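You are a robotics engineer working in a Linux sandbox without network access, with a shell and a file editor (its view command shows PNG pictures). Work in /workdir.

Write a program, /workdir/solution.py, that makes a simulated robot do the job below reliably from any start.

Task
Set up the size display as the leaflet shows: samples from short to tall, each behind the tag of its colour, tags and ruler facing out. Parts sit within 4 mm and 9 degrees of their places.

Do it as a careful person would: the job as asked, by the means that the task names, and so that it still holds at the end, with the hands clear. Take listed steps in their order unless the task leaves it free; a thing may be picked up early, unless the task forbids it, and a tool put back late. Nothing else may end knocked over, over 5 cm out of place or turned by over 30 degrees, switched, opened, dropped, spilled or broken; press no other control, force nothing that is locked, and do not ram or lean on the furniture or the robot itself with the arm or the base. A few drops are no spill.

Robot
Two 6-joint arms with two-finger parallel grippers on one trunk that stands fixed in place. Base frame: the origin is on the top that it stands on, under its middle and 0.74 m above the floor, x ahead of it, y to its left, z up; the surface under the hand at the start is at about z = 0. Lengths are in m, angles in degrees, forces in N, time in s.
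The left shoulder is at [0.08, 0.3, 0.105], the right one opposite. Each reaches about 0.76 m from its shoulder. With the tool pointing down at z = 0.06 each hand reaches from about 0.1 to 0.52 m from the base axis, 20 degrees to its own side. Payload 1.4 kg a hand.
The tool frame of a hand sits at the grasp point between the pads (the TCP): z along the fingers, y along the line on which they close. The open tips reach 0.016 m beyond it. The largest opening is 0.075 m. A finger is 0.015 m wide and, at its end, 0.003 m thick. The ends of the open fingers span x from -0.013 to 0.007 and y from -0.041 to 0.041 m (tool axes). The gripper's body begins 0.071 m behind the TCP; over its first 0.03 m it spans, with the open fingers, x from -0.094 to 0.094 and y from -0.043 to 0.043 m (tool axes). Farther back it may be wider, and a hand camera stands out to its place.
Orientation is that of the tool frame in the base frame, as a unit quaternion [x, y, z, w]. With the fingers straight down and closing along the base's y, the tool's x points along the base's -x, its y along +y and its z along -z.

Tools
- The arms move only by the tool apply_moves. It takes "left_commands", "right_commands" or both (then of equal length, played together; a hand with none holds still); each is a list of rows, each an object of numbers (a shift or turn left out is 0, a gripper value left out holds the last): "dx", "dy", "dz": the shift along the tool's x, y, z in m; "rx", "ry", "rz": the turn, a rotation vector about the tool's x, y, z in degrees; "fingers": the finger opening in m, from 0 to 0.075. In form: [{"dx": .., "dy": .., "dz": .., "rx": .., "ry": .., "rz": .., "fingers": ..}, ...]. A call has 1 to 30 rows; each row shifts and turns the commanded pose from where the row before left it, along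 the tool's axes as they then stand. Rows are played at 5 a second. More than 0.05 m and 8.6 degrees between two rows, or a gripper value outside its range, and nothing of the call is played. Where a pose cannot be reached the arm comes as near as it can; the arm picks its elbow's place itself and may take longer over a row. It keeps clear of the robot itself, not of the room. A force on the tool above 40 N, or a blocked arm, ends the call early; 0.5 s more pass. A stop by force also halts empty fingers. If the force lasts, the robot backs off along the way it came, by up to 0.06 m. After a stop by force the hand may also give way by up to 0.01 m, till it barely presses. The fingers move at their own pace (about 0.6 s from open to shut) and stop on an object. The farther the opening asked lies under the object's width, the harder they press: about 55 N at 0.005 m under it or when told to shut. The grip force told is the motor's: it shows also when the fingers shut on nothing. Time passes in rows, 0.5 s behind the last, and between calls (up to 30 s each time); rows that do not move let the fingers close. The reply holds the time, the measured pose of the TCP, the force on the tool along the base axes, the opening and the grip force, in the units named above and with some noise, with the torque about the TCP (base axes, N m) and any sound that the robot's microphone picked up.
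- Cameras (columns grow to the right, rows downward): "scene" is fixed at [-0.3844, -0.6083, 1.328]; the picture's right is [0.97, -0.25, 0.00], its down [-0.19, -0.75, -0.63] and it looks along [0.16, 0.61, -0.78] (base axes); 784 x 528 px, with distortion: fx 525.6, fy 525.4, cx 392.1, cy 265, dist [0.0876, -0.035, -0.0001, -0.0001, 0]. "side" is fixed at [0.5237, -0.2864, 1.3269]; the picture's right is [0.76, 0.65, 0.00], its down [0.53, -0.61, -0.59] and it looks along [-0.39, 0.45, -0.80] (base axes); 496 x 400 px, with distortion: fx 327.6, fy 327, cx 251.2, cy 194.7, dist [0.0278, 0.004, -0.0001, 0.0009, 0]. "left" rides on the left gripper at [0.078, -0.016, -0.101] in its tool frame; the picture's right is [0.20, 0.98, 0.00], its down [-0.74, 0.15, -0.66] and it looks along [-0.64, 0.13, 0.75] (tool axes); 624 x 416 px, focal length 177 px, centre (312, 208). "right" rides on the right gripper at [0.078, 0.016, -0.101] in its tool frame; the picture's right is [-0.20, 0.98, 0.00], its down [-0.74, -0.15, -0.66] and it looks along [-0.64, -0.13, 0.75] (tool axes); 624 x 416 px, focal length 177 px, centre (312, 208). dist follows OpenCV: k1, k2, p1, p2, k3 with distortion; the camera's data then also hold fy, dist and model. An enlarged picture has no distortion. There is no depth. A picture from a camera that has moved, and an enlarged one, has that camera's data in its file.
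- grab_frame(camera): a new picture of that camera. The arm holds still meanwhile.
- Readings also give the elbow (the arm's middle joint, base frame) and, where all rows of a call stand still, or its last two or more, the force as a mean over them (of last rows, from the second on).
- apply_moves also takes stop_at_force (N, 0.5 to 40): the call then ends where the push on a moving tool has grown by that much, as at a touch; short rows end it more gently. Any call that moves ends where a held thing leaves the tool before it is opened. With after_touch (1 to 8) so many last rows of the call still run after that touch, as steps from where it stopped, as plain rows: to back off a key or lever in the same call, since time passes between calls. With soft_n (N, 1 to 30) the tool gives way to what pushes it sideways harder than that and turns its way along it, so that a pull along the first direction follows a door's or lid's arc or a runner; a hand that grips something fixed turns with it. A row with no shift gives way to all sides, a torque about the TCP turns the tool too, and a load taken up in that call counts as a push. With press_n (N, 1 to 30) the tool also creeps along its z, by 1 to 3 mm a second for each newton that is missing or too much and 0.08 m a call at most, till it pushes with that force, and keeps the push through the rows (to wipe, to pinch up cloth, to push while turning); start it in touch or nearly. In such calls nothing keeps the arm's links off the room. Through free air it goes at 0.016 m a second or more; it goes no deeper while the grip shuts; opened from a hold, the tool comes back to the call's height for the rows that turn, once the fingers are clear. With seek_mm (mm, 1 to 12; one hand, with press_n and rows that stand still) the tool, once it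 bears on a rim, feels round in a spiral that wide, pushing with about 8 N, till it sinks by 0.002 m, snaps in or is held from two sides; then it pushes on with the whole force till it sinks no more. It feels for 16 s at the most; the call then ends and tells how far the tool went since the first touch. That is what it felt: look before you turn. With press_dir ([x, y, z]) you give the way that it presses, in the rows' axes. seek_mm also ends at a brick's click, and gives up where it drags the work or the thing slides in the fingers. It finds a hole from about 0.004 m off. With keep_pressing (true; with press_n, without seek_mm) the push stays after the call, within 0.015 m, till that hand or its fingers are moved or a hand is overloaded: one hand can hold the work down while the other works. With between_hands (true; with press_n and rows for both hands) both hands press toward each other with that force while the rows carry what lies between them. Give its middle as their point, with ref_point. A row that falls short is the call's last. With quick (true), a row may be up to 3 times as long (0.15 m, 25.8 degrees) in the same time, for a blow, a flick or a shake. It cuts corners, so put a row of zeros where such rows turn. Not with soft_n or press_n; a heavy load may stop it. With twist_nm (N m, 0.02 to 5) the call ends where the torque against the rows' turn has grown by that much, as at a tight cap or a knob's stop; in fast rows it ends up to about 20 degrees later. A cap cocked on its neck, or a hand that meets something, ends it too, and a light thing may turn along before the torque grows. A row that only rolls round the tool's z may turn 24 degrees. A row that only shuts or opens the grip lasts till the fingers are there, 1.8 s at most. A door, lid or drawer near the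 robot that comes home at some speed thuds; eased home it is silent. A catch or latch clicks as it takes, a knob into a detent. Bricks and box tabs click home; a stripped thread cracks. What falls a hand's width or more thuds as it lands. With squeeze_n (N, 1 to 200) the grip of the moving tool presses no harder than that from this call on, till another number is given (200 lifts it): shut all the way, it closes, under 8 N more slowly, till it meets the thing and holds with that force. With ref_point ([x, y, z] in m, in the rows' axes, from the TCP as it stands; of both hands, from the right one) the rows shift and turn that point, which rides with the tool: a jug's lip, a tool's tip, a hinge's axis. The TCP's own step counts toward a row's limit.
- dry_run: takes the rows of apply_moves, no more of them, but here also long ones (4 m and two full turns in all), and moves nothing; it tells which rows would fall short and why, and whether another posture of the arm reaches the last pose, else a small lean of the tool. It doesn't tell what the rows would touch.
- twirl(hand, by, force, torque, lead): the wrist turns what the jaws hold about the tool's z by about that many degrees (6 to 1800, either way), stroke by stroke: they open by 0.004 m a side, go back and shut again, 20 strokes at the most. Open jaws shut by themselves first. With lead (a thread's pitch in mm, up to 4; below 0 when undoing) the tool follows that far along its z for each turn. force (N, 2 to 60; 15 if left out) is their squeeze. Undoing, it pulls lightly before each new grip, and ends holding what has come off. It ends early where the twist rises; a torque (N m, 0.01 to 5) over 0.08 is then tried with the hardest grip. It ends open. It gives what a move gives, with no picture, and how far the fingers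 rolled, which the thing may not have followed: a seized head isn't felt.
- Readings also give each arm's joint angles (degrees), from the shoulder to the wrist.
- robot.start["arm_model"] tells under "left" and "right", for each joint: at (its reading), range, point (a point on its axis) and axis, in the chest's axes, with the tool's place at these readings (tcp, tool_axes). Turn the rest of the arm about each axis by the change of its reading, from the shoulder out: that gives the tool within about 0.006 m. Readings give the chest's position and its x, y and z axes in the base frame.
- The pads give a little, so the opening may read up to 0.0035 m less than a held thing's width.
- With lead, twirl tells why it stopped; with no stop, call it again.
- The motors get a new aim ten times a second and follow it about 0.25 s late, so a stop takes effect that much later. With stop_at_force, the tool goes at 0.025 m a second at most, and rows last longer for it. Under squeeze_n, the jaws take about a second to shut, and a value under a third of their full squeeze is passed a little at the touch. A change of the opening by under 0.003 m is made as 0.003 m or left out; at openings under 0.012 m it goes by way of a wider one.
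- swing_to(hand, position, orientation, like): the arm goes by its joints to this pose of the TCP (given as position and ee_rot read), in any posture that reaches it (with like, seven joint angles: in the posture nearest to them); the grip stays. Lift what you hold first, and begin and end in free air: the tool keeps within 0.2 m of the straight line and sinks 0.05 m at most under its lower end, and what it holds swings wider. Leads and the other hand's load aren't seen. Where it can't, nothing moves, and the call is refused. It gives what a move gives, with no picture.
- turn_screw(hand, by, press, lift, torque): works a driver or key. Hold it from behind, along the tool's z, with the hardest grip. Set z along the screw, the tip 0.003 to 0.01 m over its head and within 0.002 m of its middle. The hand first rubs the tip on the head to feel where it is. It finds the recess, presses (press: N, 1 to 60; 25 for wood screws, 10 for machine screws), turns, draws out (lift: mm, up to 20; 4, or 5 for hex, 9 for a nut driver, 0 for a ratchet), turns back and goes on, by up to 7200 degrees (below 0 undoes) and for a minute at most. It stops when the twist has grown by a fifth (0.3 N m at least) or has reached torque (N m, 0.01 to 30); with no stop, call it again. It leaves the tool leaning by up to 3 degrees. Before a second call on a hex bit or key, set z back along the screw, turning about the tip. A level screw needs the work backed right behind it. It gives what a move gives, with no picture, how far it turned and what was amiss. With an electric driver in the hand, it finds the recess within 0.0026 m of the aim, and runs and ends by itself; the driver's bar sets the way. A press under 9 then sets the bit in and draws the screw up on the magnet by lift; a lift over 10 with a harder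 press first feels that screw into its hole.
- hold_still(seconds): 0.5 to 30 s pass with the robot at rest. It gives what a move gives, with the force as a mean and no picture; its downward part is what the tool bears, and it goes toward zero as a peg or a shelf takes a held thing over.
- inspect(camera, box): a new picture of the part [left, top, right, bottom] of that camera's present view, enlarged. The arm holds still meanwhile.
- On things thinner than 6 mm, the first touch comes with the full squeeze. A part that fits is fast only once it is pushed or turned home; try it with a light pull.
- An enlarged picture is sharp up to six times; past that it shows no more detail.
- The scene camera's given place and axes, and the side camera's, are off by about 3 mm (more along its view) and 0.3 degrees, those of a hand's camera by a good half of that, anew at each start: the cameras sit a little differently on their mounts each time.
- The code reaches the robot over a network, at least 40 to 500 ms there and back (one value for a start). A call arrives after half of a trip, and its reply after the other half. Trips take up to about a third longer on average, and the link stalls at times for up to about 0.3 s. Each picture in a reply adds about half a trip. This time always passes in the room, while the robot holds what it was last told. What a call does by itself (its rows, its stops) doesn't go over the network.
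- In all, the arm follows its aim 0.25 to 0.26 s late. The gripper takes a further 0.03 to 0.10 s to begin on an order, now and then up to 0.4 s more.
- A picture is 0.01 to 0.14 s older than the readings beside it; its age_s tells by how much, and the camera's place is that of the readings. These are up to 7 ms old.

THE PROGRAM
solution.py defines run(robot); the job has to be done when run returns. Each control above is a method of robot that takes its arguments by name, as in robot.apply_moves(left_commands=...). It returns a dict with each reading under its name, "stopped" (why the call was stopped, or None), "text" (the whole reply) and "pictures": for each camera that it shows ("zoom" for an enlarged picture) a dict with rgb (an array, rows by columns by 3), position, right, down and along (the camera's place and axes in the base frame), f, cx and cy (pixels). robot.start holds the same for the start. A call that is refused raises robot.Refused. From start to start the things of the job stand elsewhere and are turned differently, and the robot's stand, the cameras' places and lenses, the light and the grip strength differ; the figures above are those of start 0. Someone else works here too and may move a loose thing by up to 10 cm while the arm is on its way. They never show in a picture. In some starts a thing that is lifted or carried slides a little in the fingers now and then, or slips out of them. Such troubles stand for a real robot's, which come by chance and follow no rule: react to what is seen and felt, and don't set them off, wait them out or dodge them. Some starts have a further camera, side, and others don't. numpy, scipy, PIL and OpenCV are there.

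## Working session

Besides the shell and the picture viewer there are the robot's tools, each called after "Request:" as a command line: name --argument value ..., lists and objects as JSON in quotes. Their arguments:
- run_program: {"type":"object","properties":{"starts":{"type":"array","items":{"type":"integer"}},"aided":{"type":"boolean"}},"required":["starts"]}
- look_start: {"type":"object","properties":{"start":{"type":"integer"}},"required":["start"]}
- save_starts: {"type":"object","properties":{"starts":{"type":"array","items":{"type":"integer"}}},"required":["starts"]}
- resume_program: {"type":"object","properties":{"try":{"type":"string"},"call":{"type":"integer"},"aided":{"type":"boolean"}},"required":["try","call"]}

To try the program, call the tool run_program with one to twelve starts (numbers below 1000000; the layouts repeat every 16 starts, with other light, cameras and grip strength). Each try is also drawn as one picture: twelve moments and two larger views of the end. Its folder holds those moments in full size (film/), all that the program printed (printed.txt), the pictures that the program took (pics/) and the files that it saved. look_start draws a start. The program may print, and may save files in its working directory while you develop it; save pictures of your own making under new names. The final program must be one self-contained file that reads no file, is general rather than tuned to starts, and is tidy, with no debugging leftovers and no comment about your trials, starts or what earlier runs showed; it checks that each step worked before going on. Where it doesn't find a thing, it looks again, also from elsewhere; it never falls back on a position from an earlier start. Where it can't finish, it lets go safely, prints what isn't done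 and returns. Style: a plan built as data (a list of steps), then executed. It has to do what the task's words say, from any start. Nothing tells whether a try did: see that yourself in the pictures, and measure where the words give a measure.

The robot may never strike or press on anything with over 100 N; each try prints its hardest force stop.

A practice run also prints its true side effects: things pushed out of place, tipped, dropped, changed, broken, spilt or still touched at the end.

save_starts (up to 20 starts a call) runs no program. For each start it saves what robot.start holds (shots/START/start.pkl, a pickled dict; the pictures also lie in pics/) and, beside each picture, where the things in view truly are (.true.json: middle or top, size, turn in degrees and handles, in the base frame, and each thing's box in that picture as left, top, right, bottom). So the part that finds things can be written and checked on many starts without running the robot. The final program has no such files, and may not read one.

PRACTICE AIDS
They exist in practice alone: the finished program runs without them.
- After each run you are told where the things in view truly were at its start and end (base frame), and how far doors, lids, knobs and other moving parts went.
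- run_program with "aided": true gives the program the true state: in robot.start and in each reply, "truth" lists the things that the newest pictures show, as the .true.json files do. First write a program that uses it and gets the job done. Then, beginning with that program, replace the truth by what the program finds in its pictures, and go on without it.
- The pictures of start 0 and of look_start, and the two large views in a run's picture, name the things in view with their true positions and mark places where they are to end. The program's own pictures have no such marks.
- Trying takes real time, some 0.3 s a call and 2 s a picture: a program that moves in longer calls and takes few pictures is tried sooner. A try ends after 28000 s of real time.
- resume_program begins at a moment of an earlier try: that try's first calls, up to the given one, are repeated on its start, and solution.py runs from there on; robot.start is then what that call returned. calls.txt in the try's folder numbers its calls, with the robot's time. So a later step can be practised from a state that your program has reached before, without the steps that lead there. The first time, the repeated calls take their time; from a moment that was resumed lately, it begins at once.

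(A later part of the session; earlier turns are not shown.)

```bash
cd /workdir; cat src/00_head.py src/10_geometry.py src/20_arm.py
```

```text
"""Set up the size display: plinths, samples from short to tall, ruler and tags.

The hand cameras find the things and, from views of the board, the errors of the arms' readings.
Every part is then looked at, taken, measured in the hand, fitted into its seat and checked.
Lengths are in m and angles in radians; a frame is a 4 x 4 matrix.
"""
import itertools
import re
from contextlib import suppress
from dataclasses import dataclass, field
from functools import cache, cached_property, reduce

import cv2
import numpy as np
from scipy import ndimage
from scipy.optimize import least_squares, linear_sum_assignment
from scipy.sparse.csgraph import dijkstra
from scipy.spatial import ConvexHull
from scipy.spatial.transform import Rotation

MM = 1e-3
DEG = np.pi / 180
X, Y, Z = 0, 1, 2
U = np.array([MM] * 3 + [DEG] * 3)  # dbg


class Failed(Exception):
    """A step did not work; the message says why."""


class Barred(Failed):
    """A move was not made, as the arm would meet the robot's own body."""


class Lost(Failed):
    """A thing is not where it was thought to be."""

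    def __init__(self, thing):
        super().__init__(f"the {thing.name} is not where it was")
        self.thing = thing
# ---------------------------------------------------------------- geometry

def shift(x=0.0, y=0.0, z=0.0):
    T = np.tile(np.eye(4), np.broadcast(x, y, z).shape + (1, 1))
    T[..., X, 3], T[..., Y, 3], T[..., Z, 3] = x, y, z
    return T


def turn(axis, angle):
    T = np.tile(np.eye(4), np.shape(angle) + (1, 1))
    i, j = (axis + 1) % 3, (axis + 2) % 3
    T[..., i, i] = T[..., j, j] = np.cos(angle)
    T[..., j, i], T[..., i, j] = np.sin(angle), -np.sin(angle)
    return T


def standing(x, y, yaw=0.0, z=0.0):
    return shift(x, y, z) @ turn(Z, yaw)


def inv(T):
    return np.linalg.inv(T)


def twist(v):
    """The frame for a shift and a rotation vector."""
    v = np.asarray(v, float)
    T = shift(v[..., 0], v[..., 1], v[..., 2])
    T[..., :3, :3] = Rotation.from_rotvec(v[..., 3:].reshape(-1, 3)).as_matrix().reshape(v.shape[:-1] + (3, 3))
    return T


def untwist(T):
    angles = Rotation.from_matrix(T[..., :3, :3].reshape(-1, 3, 3)).as_rotvec()
    return np.concatenate([T[..., :3, 3], angles.reshape(T.shape[:-2] + (3,))], -1)


def apply(T, points):
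    return np.asarray(points) @ np.swapaxes(T[..., :3, :3], -1, -2) + (T[..., None, :3, 3] if T.ndim > 2 else T[:3, 3])


def norm(v):
    return np.sqrt(np.einsum("...i,...i", v, v))


def unit(v):
    return v / np.maximum(norm(v), 1e-12)[..., None]


def heading(T):
    return np.arctan2(T[..., Y, X], T[..., X, X])


def lean(T):
    return np.arccos(np.clip(T[..., Z, Z], -1, 1))


def lying(T):
    return lean(T) > 45 * DEG


def ramp(value, low, high):
    return np.clip((value - low) / (high - low), 0, 1)


def spread_in(pose, deviations):
    """The covariance of a pose's twist, given six standard deviations in the frame that the pose is seen from."""
    back = pose[:3, :3].T
    carry = np.block([[back, -back @ np.cross(np.eye(3), pose[:3, 3])], [np.zeros((3, 3)), back]])
    return carry @ np.diag(np.square(deviations)) @ carry.T
# ---------------------------------------------------------------- arms

# Joints, from the shoulder out: yaw, shoulder, elbow, pitch, side, roll.
SIDES = {"left": 1, "right": -1}
TOOL_DOWN = turn(Y, np.pi)
WRIST_TO_TCP = np.array([0.044, 0, 0.1663])
LOWEST = np.array([-146, -86, 4, -87, -86, -116.5]) * DEG
HIGHEST = np.array([146, 116, 173, 87, 86, 116.5]) * DEG
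FRICTION = np.array([0.24, 0.68, 0.52, 0.58, 0.55, 0.45]) * DEG    # how far a moving joint trails its aim
STIFFNESS = np.array([80, 80, 80, 10, 10, 10])      # N m per radian
OPEN = 0.075
ROW = {"dx": 1, "dy": 1, "dz": 1, "rx": DEG, "ry": DEG, "rz": DEG}      # a row's fields and their units

# The errors of an arm's readings, with their likely sizes.
OFFSET, BASE, TOOL, CAMERA, SAG, PLAY = (slice(*ends) for ends in itertools.pairwise((0, 6, 12, 15, 18, 22, 28)))
ERROR_SIZE = np.r_[np.array([1, 1, 1, 3, 3, 3]) * DEG, 3 * MM, 3 * MM, 6 * MM, np.array([1, 1, 0.3]) * DEG,
                   [3 * MM] * 3, [0.2 * DEG] * 3, np.array([0.05, 0.1, 0.5, 0.5]) * DEG, [0.1 * DEG] * 6]


def links(q):
    """The frames of upper arm, forearm, wrist and tool, seen from the foot of the arm's first joint."""
    q = np.moveaxis(q, -1, 0)
    upper = turn(Z, q[0]) @ shift(0.02) @ turn(Y, q[1])
    fore = upper @ shift(z=0.264) @ turn(Y, q[2] - np.pi / 2)
    wrist = fore @ shift(0.245, 0, 0.06) @ turn(Y, q[3] - np.pi / 2)
    return upper, fore, wrist, wrist @ shift(z=-0.074) @ turn(X, q[4]) @ turn(Z, q[5]) @ TOOL_DOWN @ shift(*WRIST_TO_TCP)


def joints_for(tool):
    """The joints that give these tool frames (seen as in links); NaN where they are too far."""
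    x, y, z = np.moveaxis(tool[..., :3, 3] - tool[..., :3, :3] @ WRIST_TO_TCP, -1, 0)
    yaw = np.arctan2(y, x)
    M = turn(Z, -yaw) @ tool @ TOOL_DOWN
    tilt = np.arctan2(M[..., X, Z], M[..., Z, Z])
    out, up = np.hypot(x, y) - 0.02 + 0.074 * np.sin(tilt), z + 0.074 * np.cos(tilt)
    upper, fore = 0.264, np.hypot(0.245, 0.06)
    with np.errstate(invalid="ignore"):
        bend = np.arccos((out ** 2 + up ** 2 - upper ** 2 - fore ** 2) / (2 * upper * fore))
    shoulder = np.arctan2(out, up) - np.arctan2(fore * np.sin(bend), upper + fore * np.cos(bend))
    elbow = bend + np.arctan2(0.06, 0.245)
    return np.stack([yaw, shoulder, elbow, tilt - shoulder - elbow + np.pi,
                     np.arcsin(np.clip(-M[..., Y, Z], -1, 1)), np.arctan2(M[..., Y, X], M[..., Y, Y])], -1)


def weight_torques(q):
    """Roughly what the arm's own weight asks of the shoulder, elbow, pitch and side joints (N m)."""
    upper, fore, wrist, _ = links(q * [0, 1, 1, 1, 1, 1])
    hand = wrist @ shift(z=-0.074) @ turn(X, q[..., 4]) @ shift(z=-0.08)
    pitch = 7 * (hand - wrist)[..., X, 3] - 0.4 * wrist[..., X, Z]
    elbow = pitch + 17 * (wrist - fore)[..., X, 3]
    return np.stack([elbow + 28 * (fore - upper)[..., X, 3], elbow, pitch,
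                     -7 * hand[..., Y, 3] * wrist[..., Z, Z]], -1)


def friction(q):
    """FRICTION in this posture: at shoulder and elbow it grows with the load."""
    return FRICTION + np.pad((np.abs(weight_torques(q)) - [5.5, 4.5, 0, 0]) * [0.085, 0.1, 0, 0] * DEG, 1)


def raised(yaw, side=0.0, roll=0.0):
    """Joint positions with the hand drawn in, high above everything on the bench."""
    return np.array([yaw, -30, 90, 85, side, roll]) * DEG


class Arm:
    """One arm. `read` and `aim` are its measured and commanded joints; `error` turns readings into true poses."""

    def __init__(self, robot, hand):
        self.robot, self.hand, self.side = robot, hand, SIDES[hand]
        self.foot = shift(0.06, 0.3 * self.side, 0.105)
        self.parked = raised(60 * self.side)
        self.error = np.zeros(len(ERROR_SIZE))
        self.gains = np.ones(3)
        self.note(robot.start)
        self.aim, self.command = self.read, links(self.read)[-1]
        self.opening = OPEN
        self.barred = []      # joint positions that the robot would not take

    def note(self, reply):
        j = np.radians(reply[f"{self.hand}_joint angles"])
        s = self.side
        tool = links(np.array([-s * j[0], j[1], j[3], j[4], s * (j[5] - np.pi / 2), s * j[6]]))[-1]
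        tool[:3, 3] = reply[f"{self.hand}_position"] - self.foot[:3, 3]
        self.read = joints_for(tool)
        self.width = reply[f"{self.hand}_width"]

    def true_links(self, q, pull=0.0, error=None):
        """The links in the base frame for these readings; `pull` is the aim's lead over them."""
        error = self.error if error is None else error
        true = q + error[..., OFFSET] + error[..., PLAY] * np.clip(pull / FRICTION, -1, 1)
        true[..., 1:5] += error[..., SAG] * weight_torques(q)
        foot = self.foot @ twist(error[..., BASE])
        *arm, tool = (foot @ link for link in links(true))
        return *arm, tool @ shift(*np.moveaxis(error[..., TOOL], -1, 0))

    def mount(self, error=None):
        """The camera's frame in the tool's."""
        return MOUNTS[self.hand] @ twist(np.r_[0, 0, 0, (self.error if error is None else error)[CAMERA]])

    def tool(self, q=None):
        if q is None:
            return self.true_links(self.read, self.aim - self.read)[-1]
        return self.true_links(q)[-1]

    def solve(self, tool):
        """The readings at which the tool truly has these poses; NaN where it can't."""
        true = joints_for(inv(self.foot @ twist(self.error[BASE])) @ tool @ shift(*-self.error[TOOL]))
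        q = true - self.error[OFFSET]
        q[..., 1:5] -= self.error[SAG] * weight_torques(q)
        return np.where(((q > LOWEST) & (q < HIGHEST)).all(-1, keepdims=True), q, np.nan)

    def send(self, aims, fingers):
        """Make one call with a row for each aim. The robot rounds the rows, so each makes up for the one before."""
        command, rows = self.command, []
        for tool in links(aims)[-1]:
            step = untwist(inv(command) @ tool)
            step = np.r_[step[:3].round(4), (step[3:] / DEG).round(2)]
            command = command @ twist(step * list(ROW.values()))
            rows.append(dict(zip(ROW, step.tolist())))
        if fingers is not None:
            rows[0]["fingers"] = self.opening = float(np.clip(fingers, 0, OPEN))
        order = {f"{self.hand}_commands": rows}
        if np.abs(aims - self.aim).max() > 3 * DEG:
            if short := re.search(r"fall short: row (\d+)", self.robot.dry_run(**order)["text"]):
                self.barred.append(aims[int(short[1]) - 1])
                raise Barred(f"the {self.hand} arm would meet the robot's body")
        reply = self.robot.apply_moves(**order)
        self.note(reply)
        self.aim, self.command = aims[-1], command
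        if reply["stopped"] or any("out of reach" in key for key in reply):
            self.aim, self.command = self.read, links(self.read)[-1]
            raise Failed(f"the {self.hand} arm stopped short ({reply['stopped'] or 'out of reach'})")

    def play(self, aims, fingers=None):
        """Move the aim through these joint positions, a row each, or more where a step is too long for one."""
        aims = np.vstack([self.aim, aims])
        while True:
            tools = links(aims)[-1]
            steps = untwist(inv(tools[:-1]) @ tools[1:])
            long = np.flatnonzero((norm(steps[:, :3]) > 0.045) | (norm(steps[:, 3:]) > 8.3 * DEG))
            if not len(long):
                break
            aims = np.insert(aims, long + 1, (aims[long] + aims[long + 1]) / 2, axis=0)
        for first in range(1, len(aims), 30):
            self.send(aims[first:first + 30], fingers if first == 1 else None)

    def follow(self, path, push=0.0, fingers=None):
        """Pass through these joint positions, a row each, with the aim ahead by the joints' friction and the push."""
        if np.isnan(path).any():
            raise Failed(f"the {self.hand} arm cannot reach")
        lag, aims = np.clip((self.aim - self.read - push) / friction(self.read), -1, 1), []
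        for q, step in zip(path, np.diff(path, axis=0, prepend=self.read[None])):
            lag = np.clip(lag + step / (0.02 * DEG), -1, 1)
            aims.append(q + lag * friction(q) + push)
        self.play(aims + aims[-1:], fingers)

    def travel(self, waypoints, fingers=None):
        """Go through these joint positions, easing in and out."""
        corners = np.vstack([self.read, waypoints])
        cost = np.abs(np.diff(corners, axis=0)) * np.array([1.6, 1.6, 1.4, 1, 1, 0.8]) / (7 * DEG)
        along = np.r_[0, np.cumsum(norm(cost) + 1e-9)]
        t = np.linspace(0, 1, int(along[-1] * 1.3) + 4)[1:]
        eased = along[-1] * (t - 0.45 * np.sin(2 * np.pi * t) / np.pi)
        self.follow(np.stack([np.interp(eased, along, joint) for joint in corners.T], -1), fingers=fingers)

    def rise(self, height):
        """Go straight up by this much, or as far as the arm can."""
        path = self.solve(shift(z=np.linspace(0, height, 9)[1:]) @ self.tool(self.read))
        path = path[np.isfinite(path.cumsum(0)).all(-1)]
        if height > 0 and len(path):
            self.travel(path)

    def levers(self, point):
        """How a point of the tool moves with each joint."""
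        return (apply(self.tool(self.read + 1e-6 * np.eye(6)), [point])[:, 0] - apply(self.tool(self.read), point)) / 1e-6

    def glide(self, tool, speed=0.03, point=(0, 0, 0), force=(0, 0, 0)):
        """Go straight to a pose nearby, turning about a point of the tool, which pushes with this force."""
        start = self.tool(self.read) @ shift(*point)
        step = untwist(inv(start) @ tool @ shift(*point))
        t = np.linspace(0, 1, int(max(norm(step[:3]), 0.15 * norm(step[3:])) / (0.2 * speed)) + 4)[1:]
        tools = start @ twist(np.sin(t * np.pi / 2)[:, None] * step) @ inv(shift(*point))
        self.follow(self.solve(tools), self.levers(point) @ force / STIFFNESS)

    def creep(self, steps, point):
        """Turn some joints a little further, leaving alone those that would hardly move the point.

        Where something holds the tool back, each call adds to the push, up to a few newtons.
        """
        moving = np.abs(steps) * np.maximum(norm(self.levers(point)), 0.06) > 0.3 * MM
        lead = np.sign(steps) * np.clip(np.sign(steps) * (self.aim - self.read), *np.outer([0.7, 2.5], friction(self.read)))
        aim = np.where(moving, self.read + steps + lead, self.aim)
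        self.play([*np.linspace(self.aim, aim, 4)[1:], aim])

    def home_in(self, tool, point, tolerance):
        """Correct the pose till a point of the tool is where it should be; its height matters least."""
        for slack in np.array([0, 0, 0, 0.2, 0.4, 0.7, 1, 1.5, 2]) * MM:
            if norm((apply(self.tool(), point) - apply(tool, point)) * [1, 1, 0.6]) < tolerance + slack:
                return
            steps = self.solve(tool) - self.solve(self.tool())
            if np.isnan(steps).any():
                break
            self.creep(steps, point)
        raise Failed(f"the {self.hand} hand did not get to its place")

    def nudge(self, point, way):
        """Shift a point of the tool a little, mostly by wrist and shoulder. The big joints never ease off upward."""
        levers, ease = self.levers(point), np.array([0.03, 1, 0.03, 4, 4, 0])
        steps = ease * (levers @ np.linalg.solve(levers.T * ease @ levers + 1e-5 * np.eye(3), way))
        steps[1:3] *= steps[1:3] * levers[1:3, Z] < 0
        self.creep(steps, point)

    def sway(self, point, force, push=(0, 0, 0)):
        """Let a point of the tool push to and fro with this force, and for good with that one."""
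        levers = self.levers(point)
        aim, swing = self.aim + levers @ push / STIFFNESS, levers @ force / STIFFNESS
        swing[3:5] += np.clip(swing[3:5] / (0.5 * DEG), -1, 1) * FRICTION[3:5]
        self.play([*aim + np.array([0.4, 0.8, 1, 0.4, -0.4, -0.8, -1, -0.4, 0.4, 0.6, 0, 0])[:, None] * swing])

    def wiggle(self, point, force):
        """Circle the wrist a little while a point of the tool pushes harder by this force."""
        aim = self.aim + self.levers(point) @ force / STIFFNESS
        phase = np.arange(12)[:, None] * np.pi / 2 + [0, 0, 0, 0, np.pi / 2, np.pi / 4]
        self.play([*aim + np.sin(phase) * FRICTION * [0, 0, 0, 4, 4, 2.5], aim, aim])

    def set_fingers(self, opening):
        self.play([self.aim], opening)
```

```bash
cd /workdir; cat src/30_shapes.py src/40_vision.py
```

```text
# ---------------------------------------------------------------- shapes

# What a pixel can show. Each is one bit, so that a surface may look like several of them.
WOOD, GREEN, DARK, GREY, BROWN, RED, PURPLE, YELLOW, ORANGE, TEAL, BLUE, PRINT, SEEN = (1 << bit for bit in range(13))
BLACK = DARK | GREY
UP = np.array([0.0, 0, 1])


def outside(beyond):
    """The signed distance from a box, given how far beyond it a point is along each axis."""
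    return norm(np.maximum(beyond, 0)) + np.minimum(reduce(np.maximum, np.moveaxis(beyond, -1, 0)), 0)


class Solid:
    """A convex piece of a thing."""

    def __init__(self, corners, colour=0):
        self.corners, self.colour = np.array(corners, float), colour
        self.planes = np.unique(ConvexHull(self.corners).equations.round(7), axis=0)

    def distance(self, points):
        return (points @ self.planes[:, :3].T + self.planes[:, 3]).max(-1)

    @cached_property
    def wires(self):
        """Points on the lines between all corners."""
        return np.vstack([np.linspace(a, b, int(norm(b - a) / (6 * MM)) + 2) for a, b in itertools.combinations(self.corners, 2)])

    def outline(self, eye):
        return []

    def hides(self, eye, points, margin):
        """Whether the piece, grown by the margin, lies between the eye and each point."""
        at_eye = self.planes[:, :3] @ eye + self.planes[:, 3] - margin
        rate = (points - eye) @ self.planes[:, :3].T
        crossing = -at_eye / np.where(np.abs(rate) < 1e-12, 1e-12, rate)
        return np.where(rate < 0, crossing, 0).max(-1) < np.minimum(np.where(rate < 0, 1, crossing).min(-1), 1)


class Block(Solid):
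    def __init__(self, length, width, bottom, top, colour):
        self.half = np.array([length, width, top - bottom]) * MM / 2
        self.middle = UP * (top + bottom) * MM / 2
        super().__init__(self.middle + self.half * list(itertools.product((-1, 1), repeat=3)), colour)

    def distance(self, points):
        return outside(np.abs(points - self.middle) - self.half)

    def outline(self, eye):
        """Points on the silhouette as the eye sees it, with the edges' directions and a way out of the piece."""
        axes, rows = np.eye(3), []
        for k, a, b in itertools.product(range(3), (-1, 1), (-1, 1)):
            first, second = a * axes[k - 1], b * axes[k - 2]
            middle = self.middle + (first + second) * self.half
            if ((eye - middle) @ first > 0) != ((eye - middle) @ second > 0):
                count = int(np.clip(self.half[k] / (1.5 * MM), 2, 28))
                rows += [(middle + t * self.half * axes[k], axes[k], unit(first + second))
                         for t in (np.arange(count) + 0.5) / count * 1.8 - 0.9]
        return rows


class Rod(Solid):
    def __init__(self, radius, bottom, top, colour):
        self.radius, self.ends = radius * MM, (bottom * MM, top * MM)
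        ring = self.radius / np.cos(np.pi / 12) * self.spokes(np.arange(12) * np.pi / 6)
        super().__init__([point + UP * z for point in ring for z in self.ends], colour)
        self.planes[:, 3] += np.where(np.abs(self.planes[:, Z]) < 0.5, 0.035 * self.radius, 0)

    @staticmethod
    def spokes(angles):
        return np.stack([np.cos(angles), np.sin(angles), np.zeros_like(angles)], -1)

    def distance(self, points):
        return outside(np.stack([norm(points[..., :2]) - self.radius,
                                 np.maximum(self.ends[0] - points[..., Z], points[..., Z] - self.ends[1])], -1))

    def outline(self, eye):
        toward = np.arctan2(eye[Y], eye[X])
        seen = np.arccos(min(self.radius / max(norm(eye[:2]), 1e-9), 1))
        count = int(np.clip((self.ends[1] - self.ends[0]) / (3 * MM), 2, 14))
        rows = [(out * self.radius + UP * z, UP, out) for out in self.spokes(toward + np.array([-seen, seen]))
                for z in np.linspace(*self.ends, count + 2)[1:-1] if seen > 0.2]
        for z, way in zip(self.ends, (-1, 1)):
            for out in self.spokes(toward + (np.arange(24) + 0.5) * np.pi / 12):
                point = out * self.radius + UP * z
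                if ((eye - point) @ out > 0) != ((eye[Z] - z) * way > 0):
                    rows.append((point, np.cross(UP, out), unit(out + way * UP)))
        return rows


def square_rim(x, y, length, width, z):
    rows = []
    for out in Rod.spokes(np.arange(4) * np.pi / 2):
        along, half = np.cross(UP, out), np.array([length, width, 0]) / 2
        steps = np.linspace(-0.75, 0.75, 6) if np.abs(along) @ half > 5 else [-0.3, 0, 0.3]
        rows += [((np.array([x, y, z]) + (out + t * along) * half) * MM, along, out) for t in steps]
    return rows


def round_rim(radius, z):
    return [((out * radius + UP * z) * MM, np.cross(UP, out), out) for out in Rod.spokes(np.arange(24) * np.pi / 12)]


@dataclass(eq=False)
class Shape:
    """A thing's pieces, around its upright axis with z = 0 at its foot, and the rims of the holes in its top."""
    solids: list
    rims: list = field(default_factory=list)
    turns: int = 1      # ways to stand that serve equally; 0 for a round thing
    holds: tuple = ()   # heights down to which the fingertips may come to take it (mm)

    def __post_init__(self):
        self.corners = np.vstack([solid.corners for solid in self.solids])
        self.height = self.corners[:, Z].max()
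        self.radius = norm(self.corners[:, :2]).max()
        self.colour = self.solids[0].colour

    def distance(self, points):
        return np.min([solid.distance(points) for solid in self.solids], axis=0)

    @cached_property
    def skin(self):
        """Points all over the surface, some 12 mm apart."""
        left = np.vstack([solid.wires for solid in self.solids])
        left, points = np.vstack([self.corners, left[self.distance(left) > -1 * MM]]), []
        while len(left):
            points.append(left[0])
            left = left[norm(left - left[0]) > 12 * MM]
        return np.array(points)

    def edges(self, eye):
        """Points, directions, ways out and inner colours (0 at a rim) of the edges that the eye sees."""
        rows = [(*row, solid.colour) for solid in self.solids for row in solid.outline(eye)]
        rows += [(*row, 0) for row in self.rims if eye[Z] > self.height]
        points, along, out, colours = (np.array(column) for column in zip(*rows))
        keep = np.ones(len(points), bool)
        for solid in self.solids if len(self.solids) > 1 else ():
            keep &= ~solid.hides(eye, eye + 3 * (points + 1.0 * MM * out - eye), 0.0)
        return points[keep], along[keep], out[keep], colours[keep]


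PLACES = [-85 + 53 * k for k in range(5)]      # along the board and the rack, from the ruler's end (mm)
RULER_PLACE = -135
BOARD = Shape([Block(320, 110, 0, 28, GREEN)],
              [row for x in PLACES for row in square_rim(x, 20, 37.15, 37.15, 28) + square_rim(x, -40, 37.1, 4.9, 28)]
              + square_rim(RULER_PLACE, 20, 28.9, 3.6, 28))
RACK = Shape([Block(320, 40, 0, 24, BROWN)], turns=2)
RACK_SEATS = [shift(RULER_PLACE * MM, 0, 4 * MM)] + [shift(x * MM, 0, 12 * MM) for x in PLACES]
TRAY = Shape([Block(180, 100, 0, 20, BROWN)], turns=2)
LEAFLET = Shape([Block(420, 1, 0, 297, PRINT),     # the sheet and the easel behind it, before they lean back
                 Solid([(x * MM, y * MM, z * MM) for x in (-145, 145) for y, z in ((2, 5), (2, 292), (170, 90))])])
LEAFLET_LEAN = turn(X, -27 * DEG)
PLINTH = Shape([Block(36, 36, 0, 28, BLACK)], round_rim(11.5, 28), turns=4, holds=(14,))
RULER = Shape([Block(28, 3, 0, 165, RED)], holds=(75, 95, 115))
SAMPLES = {     # from short to tall
    "key light": Shape([Rod(11, 0, 41, PURPLE), Rod(12.9, 42, 54, BLACK)], turns=0, holds=(37,)),
    "pill capsule": Shape([Rod(11, 0, 46, YELLOW), Rod(12, 47, 59, YELLOW), Rod(4, 59, 68, YELLOW)], turns=0, holds=(43,)),
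    "match case": Shape([Rod(11, 0, 64, ORANGE), Rod(14.4, 65, 83, ORANGE)], turns=0, holds=(64,)),
    "monocular": Shape([Rod(11, 0, 28, TEAL), Rod(13, 34, 76, TEAL), Rod(10.6, 76, 88, BLACK),
                        Rod(12.5, 92, 99, BLACK)], turns=0, holds=(56,)),
    "penlight": Shape([Rod(11, 0, 29, BLUE), Rod(9.5, 34, 92, BLUE), Rod(12, 102, 122, BLACK)], turns=0, holds=(101,)),
}
TAGS = {name: Shape([Block(36, 4, 0, 40, shape.colour)], holds=(20,)) for name, shape in SAMPLES.items()}

# A finger, in mm: its outline in the tool's x and z, with its thickness there; and the gripper's body.
FINGER = [(-1, 16, 2.5), (11, 16, 2.5), (-15, 0, 4), (-33, -20, 11), (-58, -40, 19), (11, -55, 26), (-98, -53, 26),
          (-98, -70, 26), (11, -70, 26)]
FINGERS = {s: Solid([(x * MM, s * y * MM, z * MM) for x, z, thick in FINGER for y in (0, thick)]) for s in (-1, 1)}
BODY = Solid(np.array(list(itertools.product((-98, 11), (-50, 50), (-200, -62)))) * MM)
UPPER_ARM = Shape([Block(78, 52, 0, 264, 0)])
FOREARM = Shape([Block(320, 70, -40, 100, 0)])
SHOULDER = Shape([Block(102, 42, -105, 43, 0)])
MOUNTS = {"left": twist(np.r_[np.array([77.8, -16.2, -100.6]) * MM, np.array([-34.35, -27.95, 74.72]) * DEG]),
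          "right": twist(np.r_[np.array([77.9, 16.3, -99.9]) * MM, np.array([-29.5, -36.25, 96.85]) * DEG])}


@dataclass(eq=False)
class Thing:
    name: str
    shape: Shape
    pose: np.ndarray = None
    berth: float = 0.0      # extra room to leave round it

    def distance(self, points):
        return self.shape.distance(apply(inv(self.pose), points))

    def hides(self, eye, points, margin):
        back = inv(self.pose)
        return np.any([solid.hides(apply(back, eye), apply(back, points), margin) for solid in self.shape.solids], axis=0)


class Group:
    """A holder and the things that stand in it, as one shape in the holder's frame."""

    def __init__(self, things):
        self.members = [Thing(thing.name, thing.shape, inv(things[0].pose) @ thing.pose) for thing in things]
        self.corners = np.vstack([apply(member.pose, member.shape.corners) for member in self.members])

    def edges(self, eye):
        rows = []
        for member in self.members:
            points, along, out, colours = member.shape.edges(apply(inv(member.pose), eye))
            points, along, out = apply(member.pose, points), along @ member.pose[:3, :3].T, out @ member.pose[:3, :3].T
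            keep = np.ones(len(points), bool)
            for other in self.members:
                if other is not member:
                    keep &= ~other.hides(eye, points + 2 * MM * unit(eye - points), 1 * MM)
            rows.append((points[keep], along[keep], out[keep], colours[keep]))
        return [np.concatenate(column) for column in zip(*rows)]
# ---------------------------------------------------------------- pictures

LOOKS = [   # hue in degrees, saturation, value
    (WOOD, (32, 52), (0.16, 0.6), (70, 999)), (WOOD, (32, 85), (0.07, 0.4), (200, 999)),
    (GREEN, (88, 185), (0.07, 0.36), (70, 999)), (BROWN, (8, 32), (0.1, 0.58), (35, 180)),
    (DARK, (0, 359.99), (0, 0.5), (0, 72)), (GREY, (0, 359.99), (0, 0.12), (50, 999)),
    (RED, (335, 14), (0.48, 1), (35, 999)), (ORANGE, (12, 29), (0.55, 1), (55, 999)),
    (YELLOW, (34, 64), (0.56, 1), (55, 999)), (TEAL, (100, 198), (0.22, 1), (20, 999)),
    (TEAL, (55, 170), (0.15, 1), (20, 115)), (BLUE, (205, 248), (0.33, 1), (25, 999)),
    (PURPLE, (255, 350), (0.14, 0.75), (25, 999))]
BLANK = {"rgb": np.zeros((416, 624, 3), np.uint8), "f": 177.0, "cx": 312.0, "cy": 208.0}


def colours_of(rgb, gains):
    """What each pixel of a picture looks like."""
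    balanced = np.where(rgb < 250, np.minimum(rgb * gains, 255), 255).astype(np.float32)
    hue, saturation, value = cv2.split(cv2.cvtColor(cv2.GaussianBlur(balanced, (0, 0), 0.7), cv2.COLOR_RGB2HSV))
    bits = np.zeros(hue.shape, np.uint16)
    for colour, (first, last), (palest, fullest), (darkest, brightest) in LOOKS:
        bits[((hue - first) % 360 <= (last - first) % 360) & (saturation >= palest) & (saturation <= fullest)
             & (value >= darkest) & (value <= brightest)] |= colour
    pen = np.ones((11, 11), np.uint8)
    pale = ((saturation < 0.15) & (value > 110)).astype(np.uint8)
    sheet = cv2.morphologyEx(cv2.morphologyEx(pale, cv2.MORPH_CLOSE, pen), cv2.MORPH_OPEN, pen) > 0
    ink = sheet & (cv2.morphologyEx(value, cv2.MORPH_BLACKHAT, pen) > 0.1 * value)
    printed = sheet & (cv2.blur(ink.astype(np.float32), (25, 25)) > 0.02)
    return np.where(printed, bits & ~np.uint16(WOOD) | PRINT, bits)


def whiteness(pictures):
    """The gains that make the pale things in these pictures (wall, paper) grey."""
    pixels = np.vstack([rgb[::6, ::6].reshape(-1, 3) for rgb in pictures]).astype(float)
    pixels = pixels[(pixels.max(1) > 90) & (pixels.max(1) < 250)]
    gains = np.ones(3)
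    for spread in (0.3, 0.18, 0.12):
        balanced = pixels * gains
        pale = np.median((pixels / pixels.mean(1, keepdims=True))[np.ptp(balanced, axis=1) < spread * balanced.max(1)], 0)
        gains = 1 / pale
    return gains


class View:
    """A picture from a hand's camera, with the arm's state when it was taken."""

    def __init__(self, arm, picture=BLANK, q=None):
        self.arm, self.q, self.pull, self.width = arm, arm.read if q is None else q, arm.aim - arm.read, arm.width
        self.rgb, self.f, self.centre = picture["rgb"], picture["f"], np.array([picture["cx"], picture["cy"]])
        self.size = np.array(self.rgb.shape[1::-1])
        self.locate()

    @cached_property
    def colours(self):
        return colours_of(self.rgb, self.arm.gains)

    def locate(self):
        """Work out where the camera was, and the pieces of the robot that may stand in its way."""
        upper, _, _, self.tool = self.arm.true_links(self.q, self.pull)
        self.camera = self.tool @ self.arm.mount()
        self.blinds = [(finger, self.tool @ shift(y=s * self.width / 2)) for s, finger in FINGERS.items()]
        self.blinds += [(BODY, self.tool), (UPPER_ARM.solids[0], upper), (SHOULDER.solids[0], standing(*upper[:2, 3], self.q[0], upper[Z, 3]))]
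        self.__dict__.pop("looks", None)

    def project(self, points, camera=None):
        camera = self.camera if camera is None else camera
        x, y, z = np.moveaxis(np.tensordot(points - camera[:3, 3], camera[:3, :3], 1), -1, 0)
        ahead = z > 0.01
        scale = self.f / np.maximum(z, 0.01)
        return np.stack([np.where(ahead, side * scale + middle, -1e4) for side, middle in zip((x, y), self.centre)], -1)

    def inside(self, uv, border=0):
        return ((uv > border) & (uv < self.size - border)).all(-1)

    def at(self, image, uv):
        u, v = (np.clip(uv[..., k], 0, self.size[k] - 1).astype(int) for k in (0, 1))
        return image.take(v * self.size[0] + u)

    @cached_property
    def looks(self):
        """The colours of the pixels, all marked SEEN, but none where the robot covers them or on the border."""
        covered = np.zeros(self.rgb.shape[:2], np.uint8)
        for solid, frame in self.blinds:
            uv = self.project(apply(frame, solid.wires))
            if self.inside(uv, -5000).any():
                cv2.fillConvexPoly(covered, cv2.convexHull(uv[self.inside(uv, -5000)].astype(np.int32)), 1)
        clear = ndimage.maximum_filter(covered, int(0.05 * self.f) | 1) == 0
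        return np.pad(((self.colours | SEEN) * clear)[1:-1, 1:-1], 1)

    def shows(self, points):
        return self.at(self.looks, self.project(points))

    def hidden(self, points, things, margin=2 * MM):
        eye = self.camera[:3, 3]
        points = points + 2.5 * margin * unit(eye - points)
        hidden = np.zeros(len(points), bool)
        for solid, frame in self.blinds:
            back = inv(frame)
            hidden |= solid.hides(apply(back, eye), apply(back, points), 2.5 * MM)
        for thing in things:
            hidden |= thing.hides(eye, points, margin)
        return hidden

    def find_edges(self, shape, pose, reach, things, lenient=False):
        """Where the shape's edges really lie, sought up to `reach` pixels across them; if lenient, also where they glare.

        Gives for each edge point in sight its offset in pixels (NaN where none is found), and how
        that offset changes with a twist of the pose.
        """
        points, along, out, colours = shape.edges(apply(inv(pose), self.camera[:3, 3]))
        uv = self.project(apply(pose, points))
        keep = self.inside(uv, 4)
        keep[keep] = ~self.hidden(apply(pose, points[keep]), things)
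        if not keep.any():
            return np.zeros(0), np.zeros((0, 6))
        points, along, out, colours, uv = points[keep], along[keep], out[keep], colours[keep], uv[keep]
        slopes = np.stack([self.project(apply(pose, points + 1e-5 * axis)) - uv for axis in np.eye(3)], -1) / 1e-5
        tangent = unit(np.einsum("nij,nj->ni", slopes, along))
        normal = tangent[:, ::-1] * [1, -1]
        normal *= np.where(np.einsum("ni,nij,nj->n", normal, slopes, out) < 0, -1, 1)[:, None]
        steps = np.arange(-reach - 4, reach + 4.01, 0.5)
        line = uv[:, None] + normal[:, None] * steps[:, None]
        profile = sum(cv2.remap(self.rgb, (line + side * tangent[:, None] - 0.5).astype(np.float32), None,
                                cv2.INTER_LINEAR, borderMode=cv2.BORDER_REPLICATE).astype(np.float32) for side in (-1, 0, 1))
        change = ndimage.gaussian_filter1d(profile / 3, 1.6, axis=1, order=1) * 2
        rim = colours[:, None] == 0
        strength = np.where(rim, np.maximum(change.mean(-1), 0), norm(change))
        own = ndimage.uniform_filter1d((self.at(self.colours, line) & colours[:, None] > 0).astype(float), 5, axis=1)
        fitting = np.where(rim, 1, np.maximum(np.roll(own, 5, 1) * (1 - 0.75 * np.roll(own, -5, 1)), 0.14 * lenient))
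        peaks = (strength >= np.roll(strength, 1, 1)) & (strength > np.roll(strength, -1, 1)) & (np.abs(steps) <= reach)
        score = peaks * fitting * np.sqrt(strength) * (strength > 2) * np.exp(-(steps / reach) ** 2) * self.inside(line, 2)
        rows, best = np.arange(len(uv)), np.clip(score.argmax(1), 1, len(steps) - 2)
        before, top, after = (strength[rows, best + k] for k in (-1, 0, 1))
        offsets = steps[best] + 0.25 * (before - after) / np.minimum(before - 2 * top + after, -1e-6)
        pull = np.einsum("ni,nij->nj", normal, slopes)
        return np.where(score[rows, best] > 0.3, offsets, np.nan), np.hstack([pull, np.cross(points, pull)])


def zoom(arm, box):
    return View(arm, arm.robot.inspect(camera=arm.hand, box=[int(edge) for edge in box])["pictures"]["zoom"])


def look(arm, points=None):
    """A new view from the arm's camera: all of it, or the part around these points, enlarged."""
    if points is None:
        return View(arm, arm.robot.grab_frame(camera=arm.hand)["pictures"][arm.hand])
    whole = View(arm)
    uv = np.clip(whole.project(points), 0, whole.size)
    size = 2 * np.ceil(np.clip((np.ptp(uv, axis=0) + 12) / [6, 4], 20, 104).max()) * np.array([3, 2])
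    corner = np.clip((uv.min(0) + uv.max(0) - size) // 2, 0, whole.size - size)
    return zoom(arm, (*corner, *corner + size))


@dataclass
class Fit:
    pose: np.ndarray
    sought: int             # how many of the shape's edge points are in sight
    count: int              # how many of them lie on edges of the pictures
    knowledge: np.ndarray   # what the pictures tell of the pose's twist, as an inverse covariance

    @property
    def support(self):
        return self.count / max(self.sought, 1)


def fit(shape, views, pose, spread, things=(), reach=8 * MM, slack=0.0, lenient=False):
    """Move the pose till the shape's edges lie on those in the views.

    `spread` is how far off it is likely to be (a twist's covariance, or its six standard deviations), `reach`
    how far edges are sought at first, and `slack` how well the views agree with each other.
    """
    anchor = pose
    prior = np.diag(1 / np.square(spread)) if np.ndim(spread) == 1 else inv(spread)
    for shrink in (1, 0.7, 0.45, 0.25, 0.12, 0.0):
        offsets, slopes, widths = [], [], []
        for view in views:
            scale = view.f / norm(pose[:3, 3] - view.camera[:3, 3])
            pixels = max(2.5, (reach * shrink + 1.5 * slack) * scale)
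            found, slope = view.find_edges(shape, pose, min(pixels, 70), things, lenient)
            offsets.append(found), slopes.append(slope), widths.append(np.full(len(found), pixels / 4))
        offsets, slopes, widths = np.concatenate(offsets), np.vstack(slopes), np.concatenate(widths)
        sought, found = len(offsets), np.isfinite(offsets)
        offsets, slopes, widths = offsets[found], slopes[found], widths[found]
        step, away = np.zeros(6), untwist(inv(anchor) @ pose)
        for softness in (3, 2, 1.4, 1, 1):
            misfit = offsets - slopes @ step
            weights = 1 / (1 + (misfit / (softness * widths)) ** 2) ** 2 / (2 * widths) ** 2
            knowledge = slopes.T * weights @ slopes
            step = np.linalg.solve(knowledge + prior, slopes.T @ (weights * offsets) - prior @ away)
        pose = pose @ twist(step)
    return Fit(pose, sought, int((np.abs(offsets - slopes @ step) < 2 * widths).sum()), knowledge)
```

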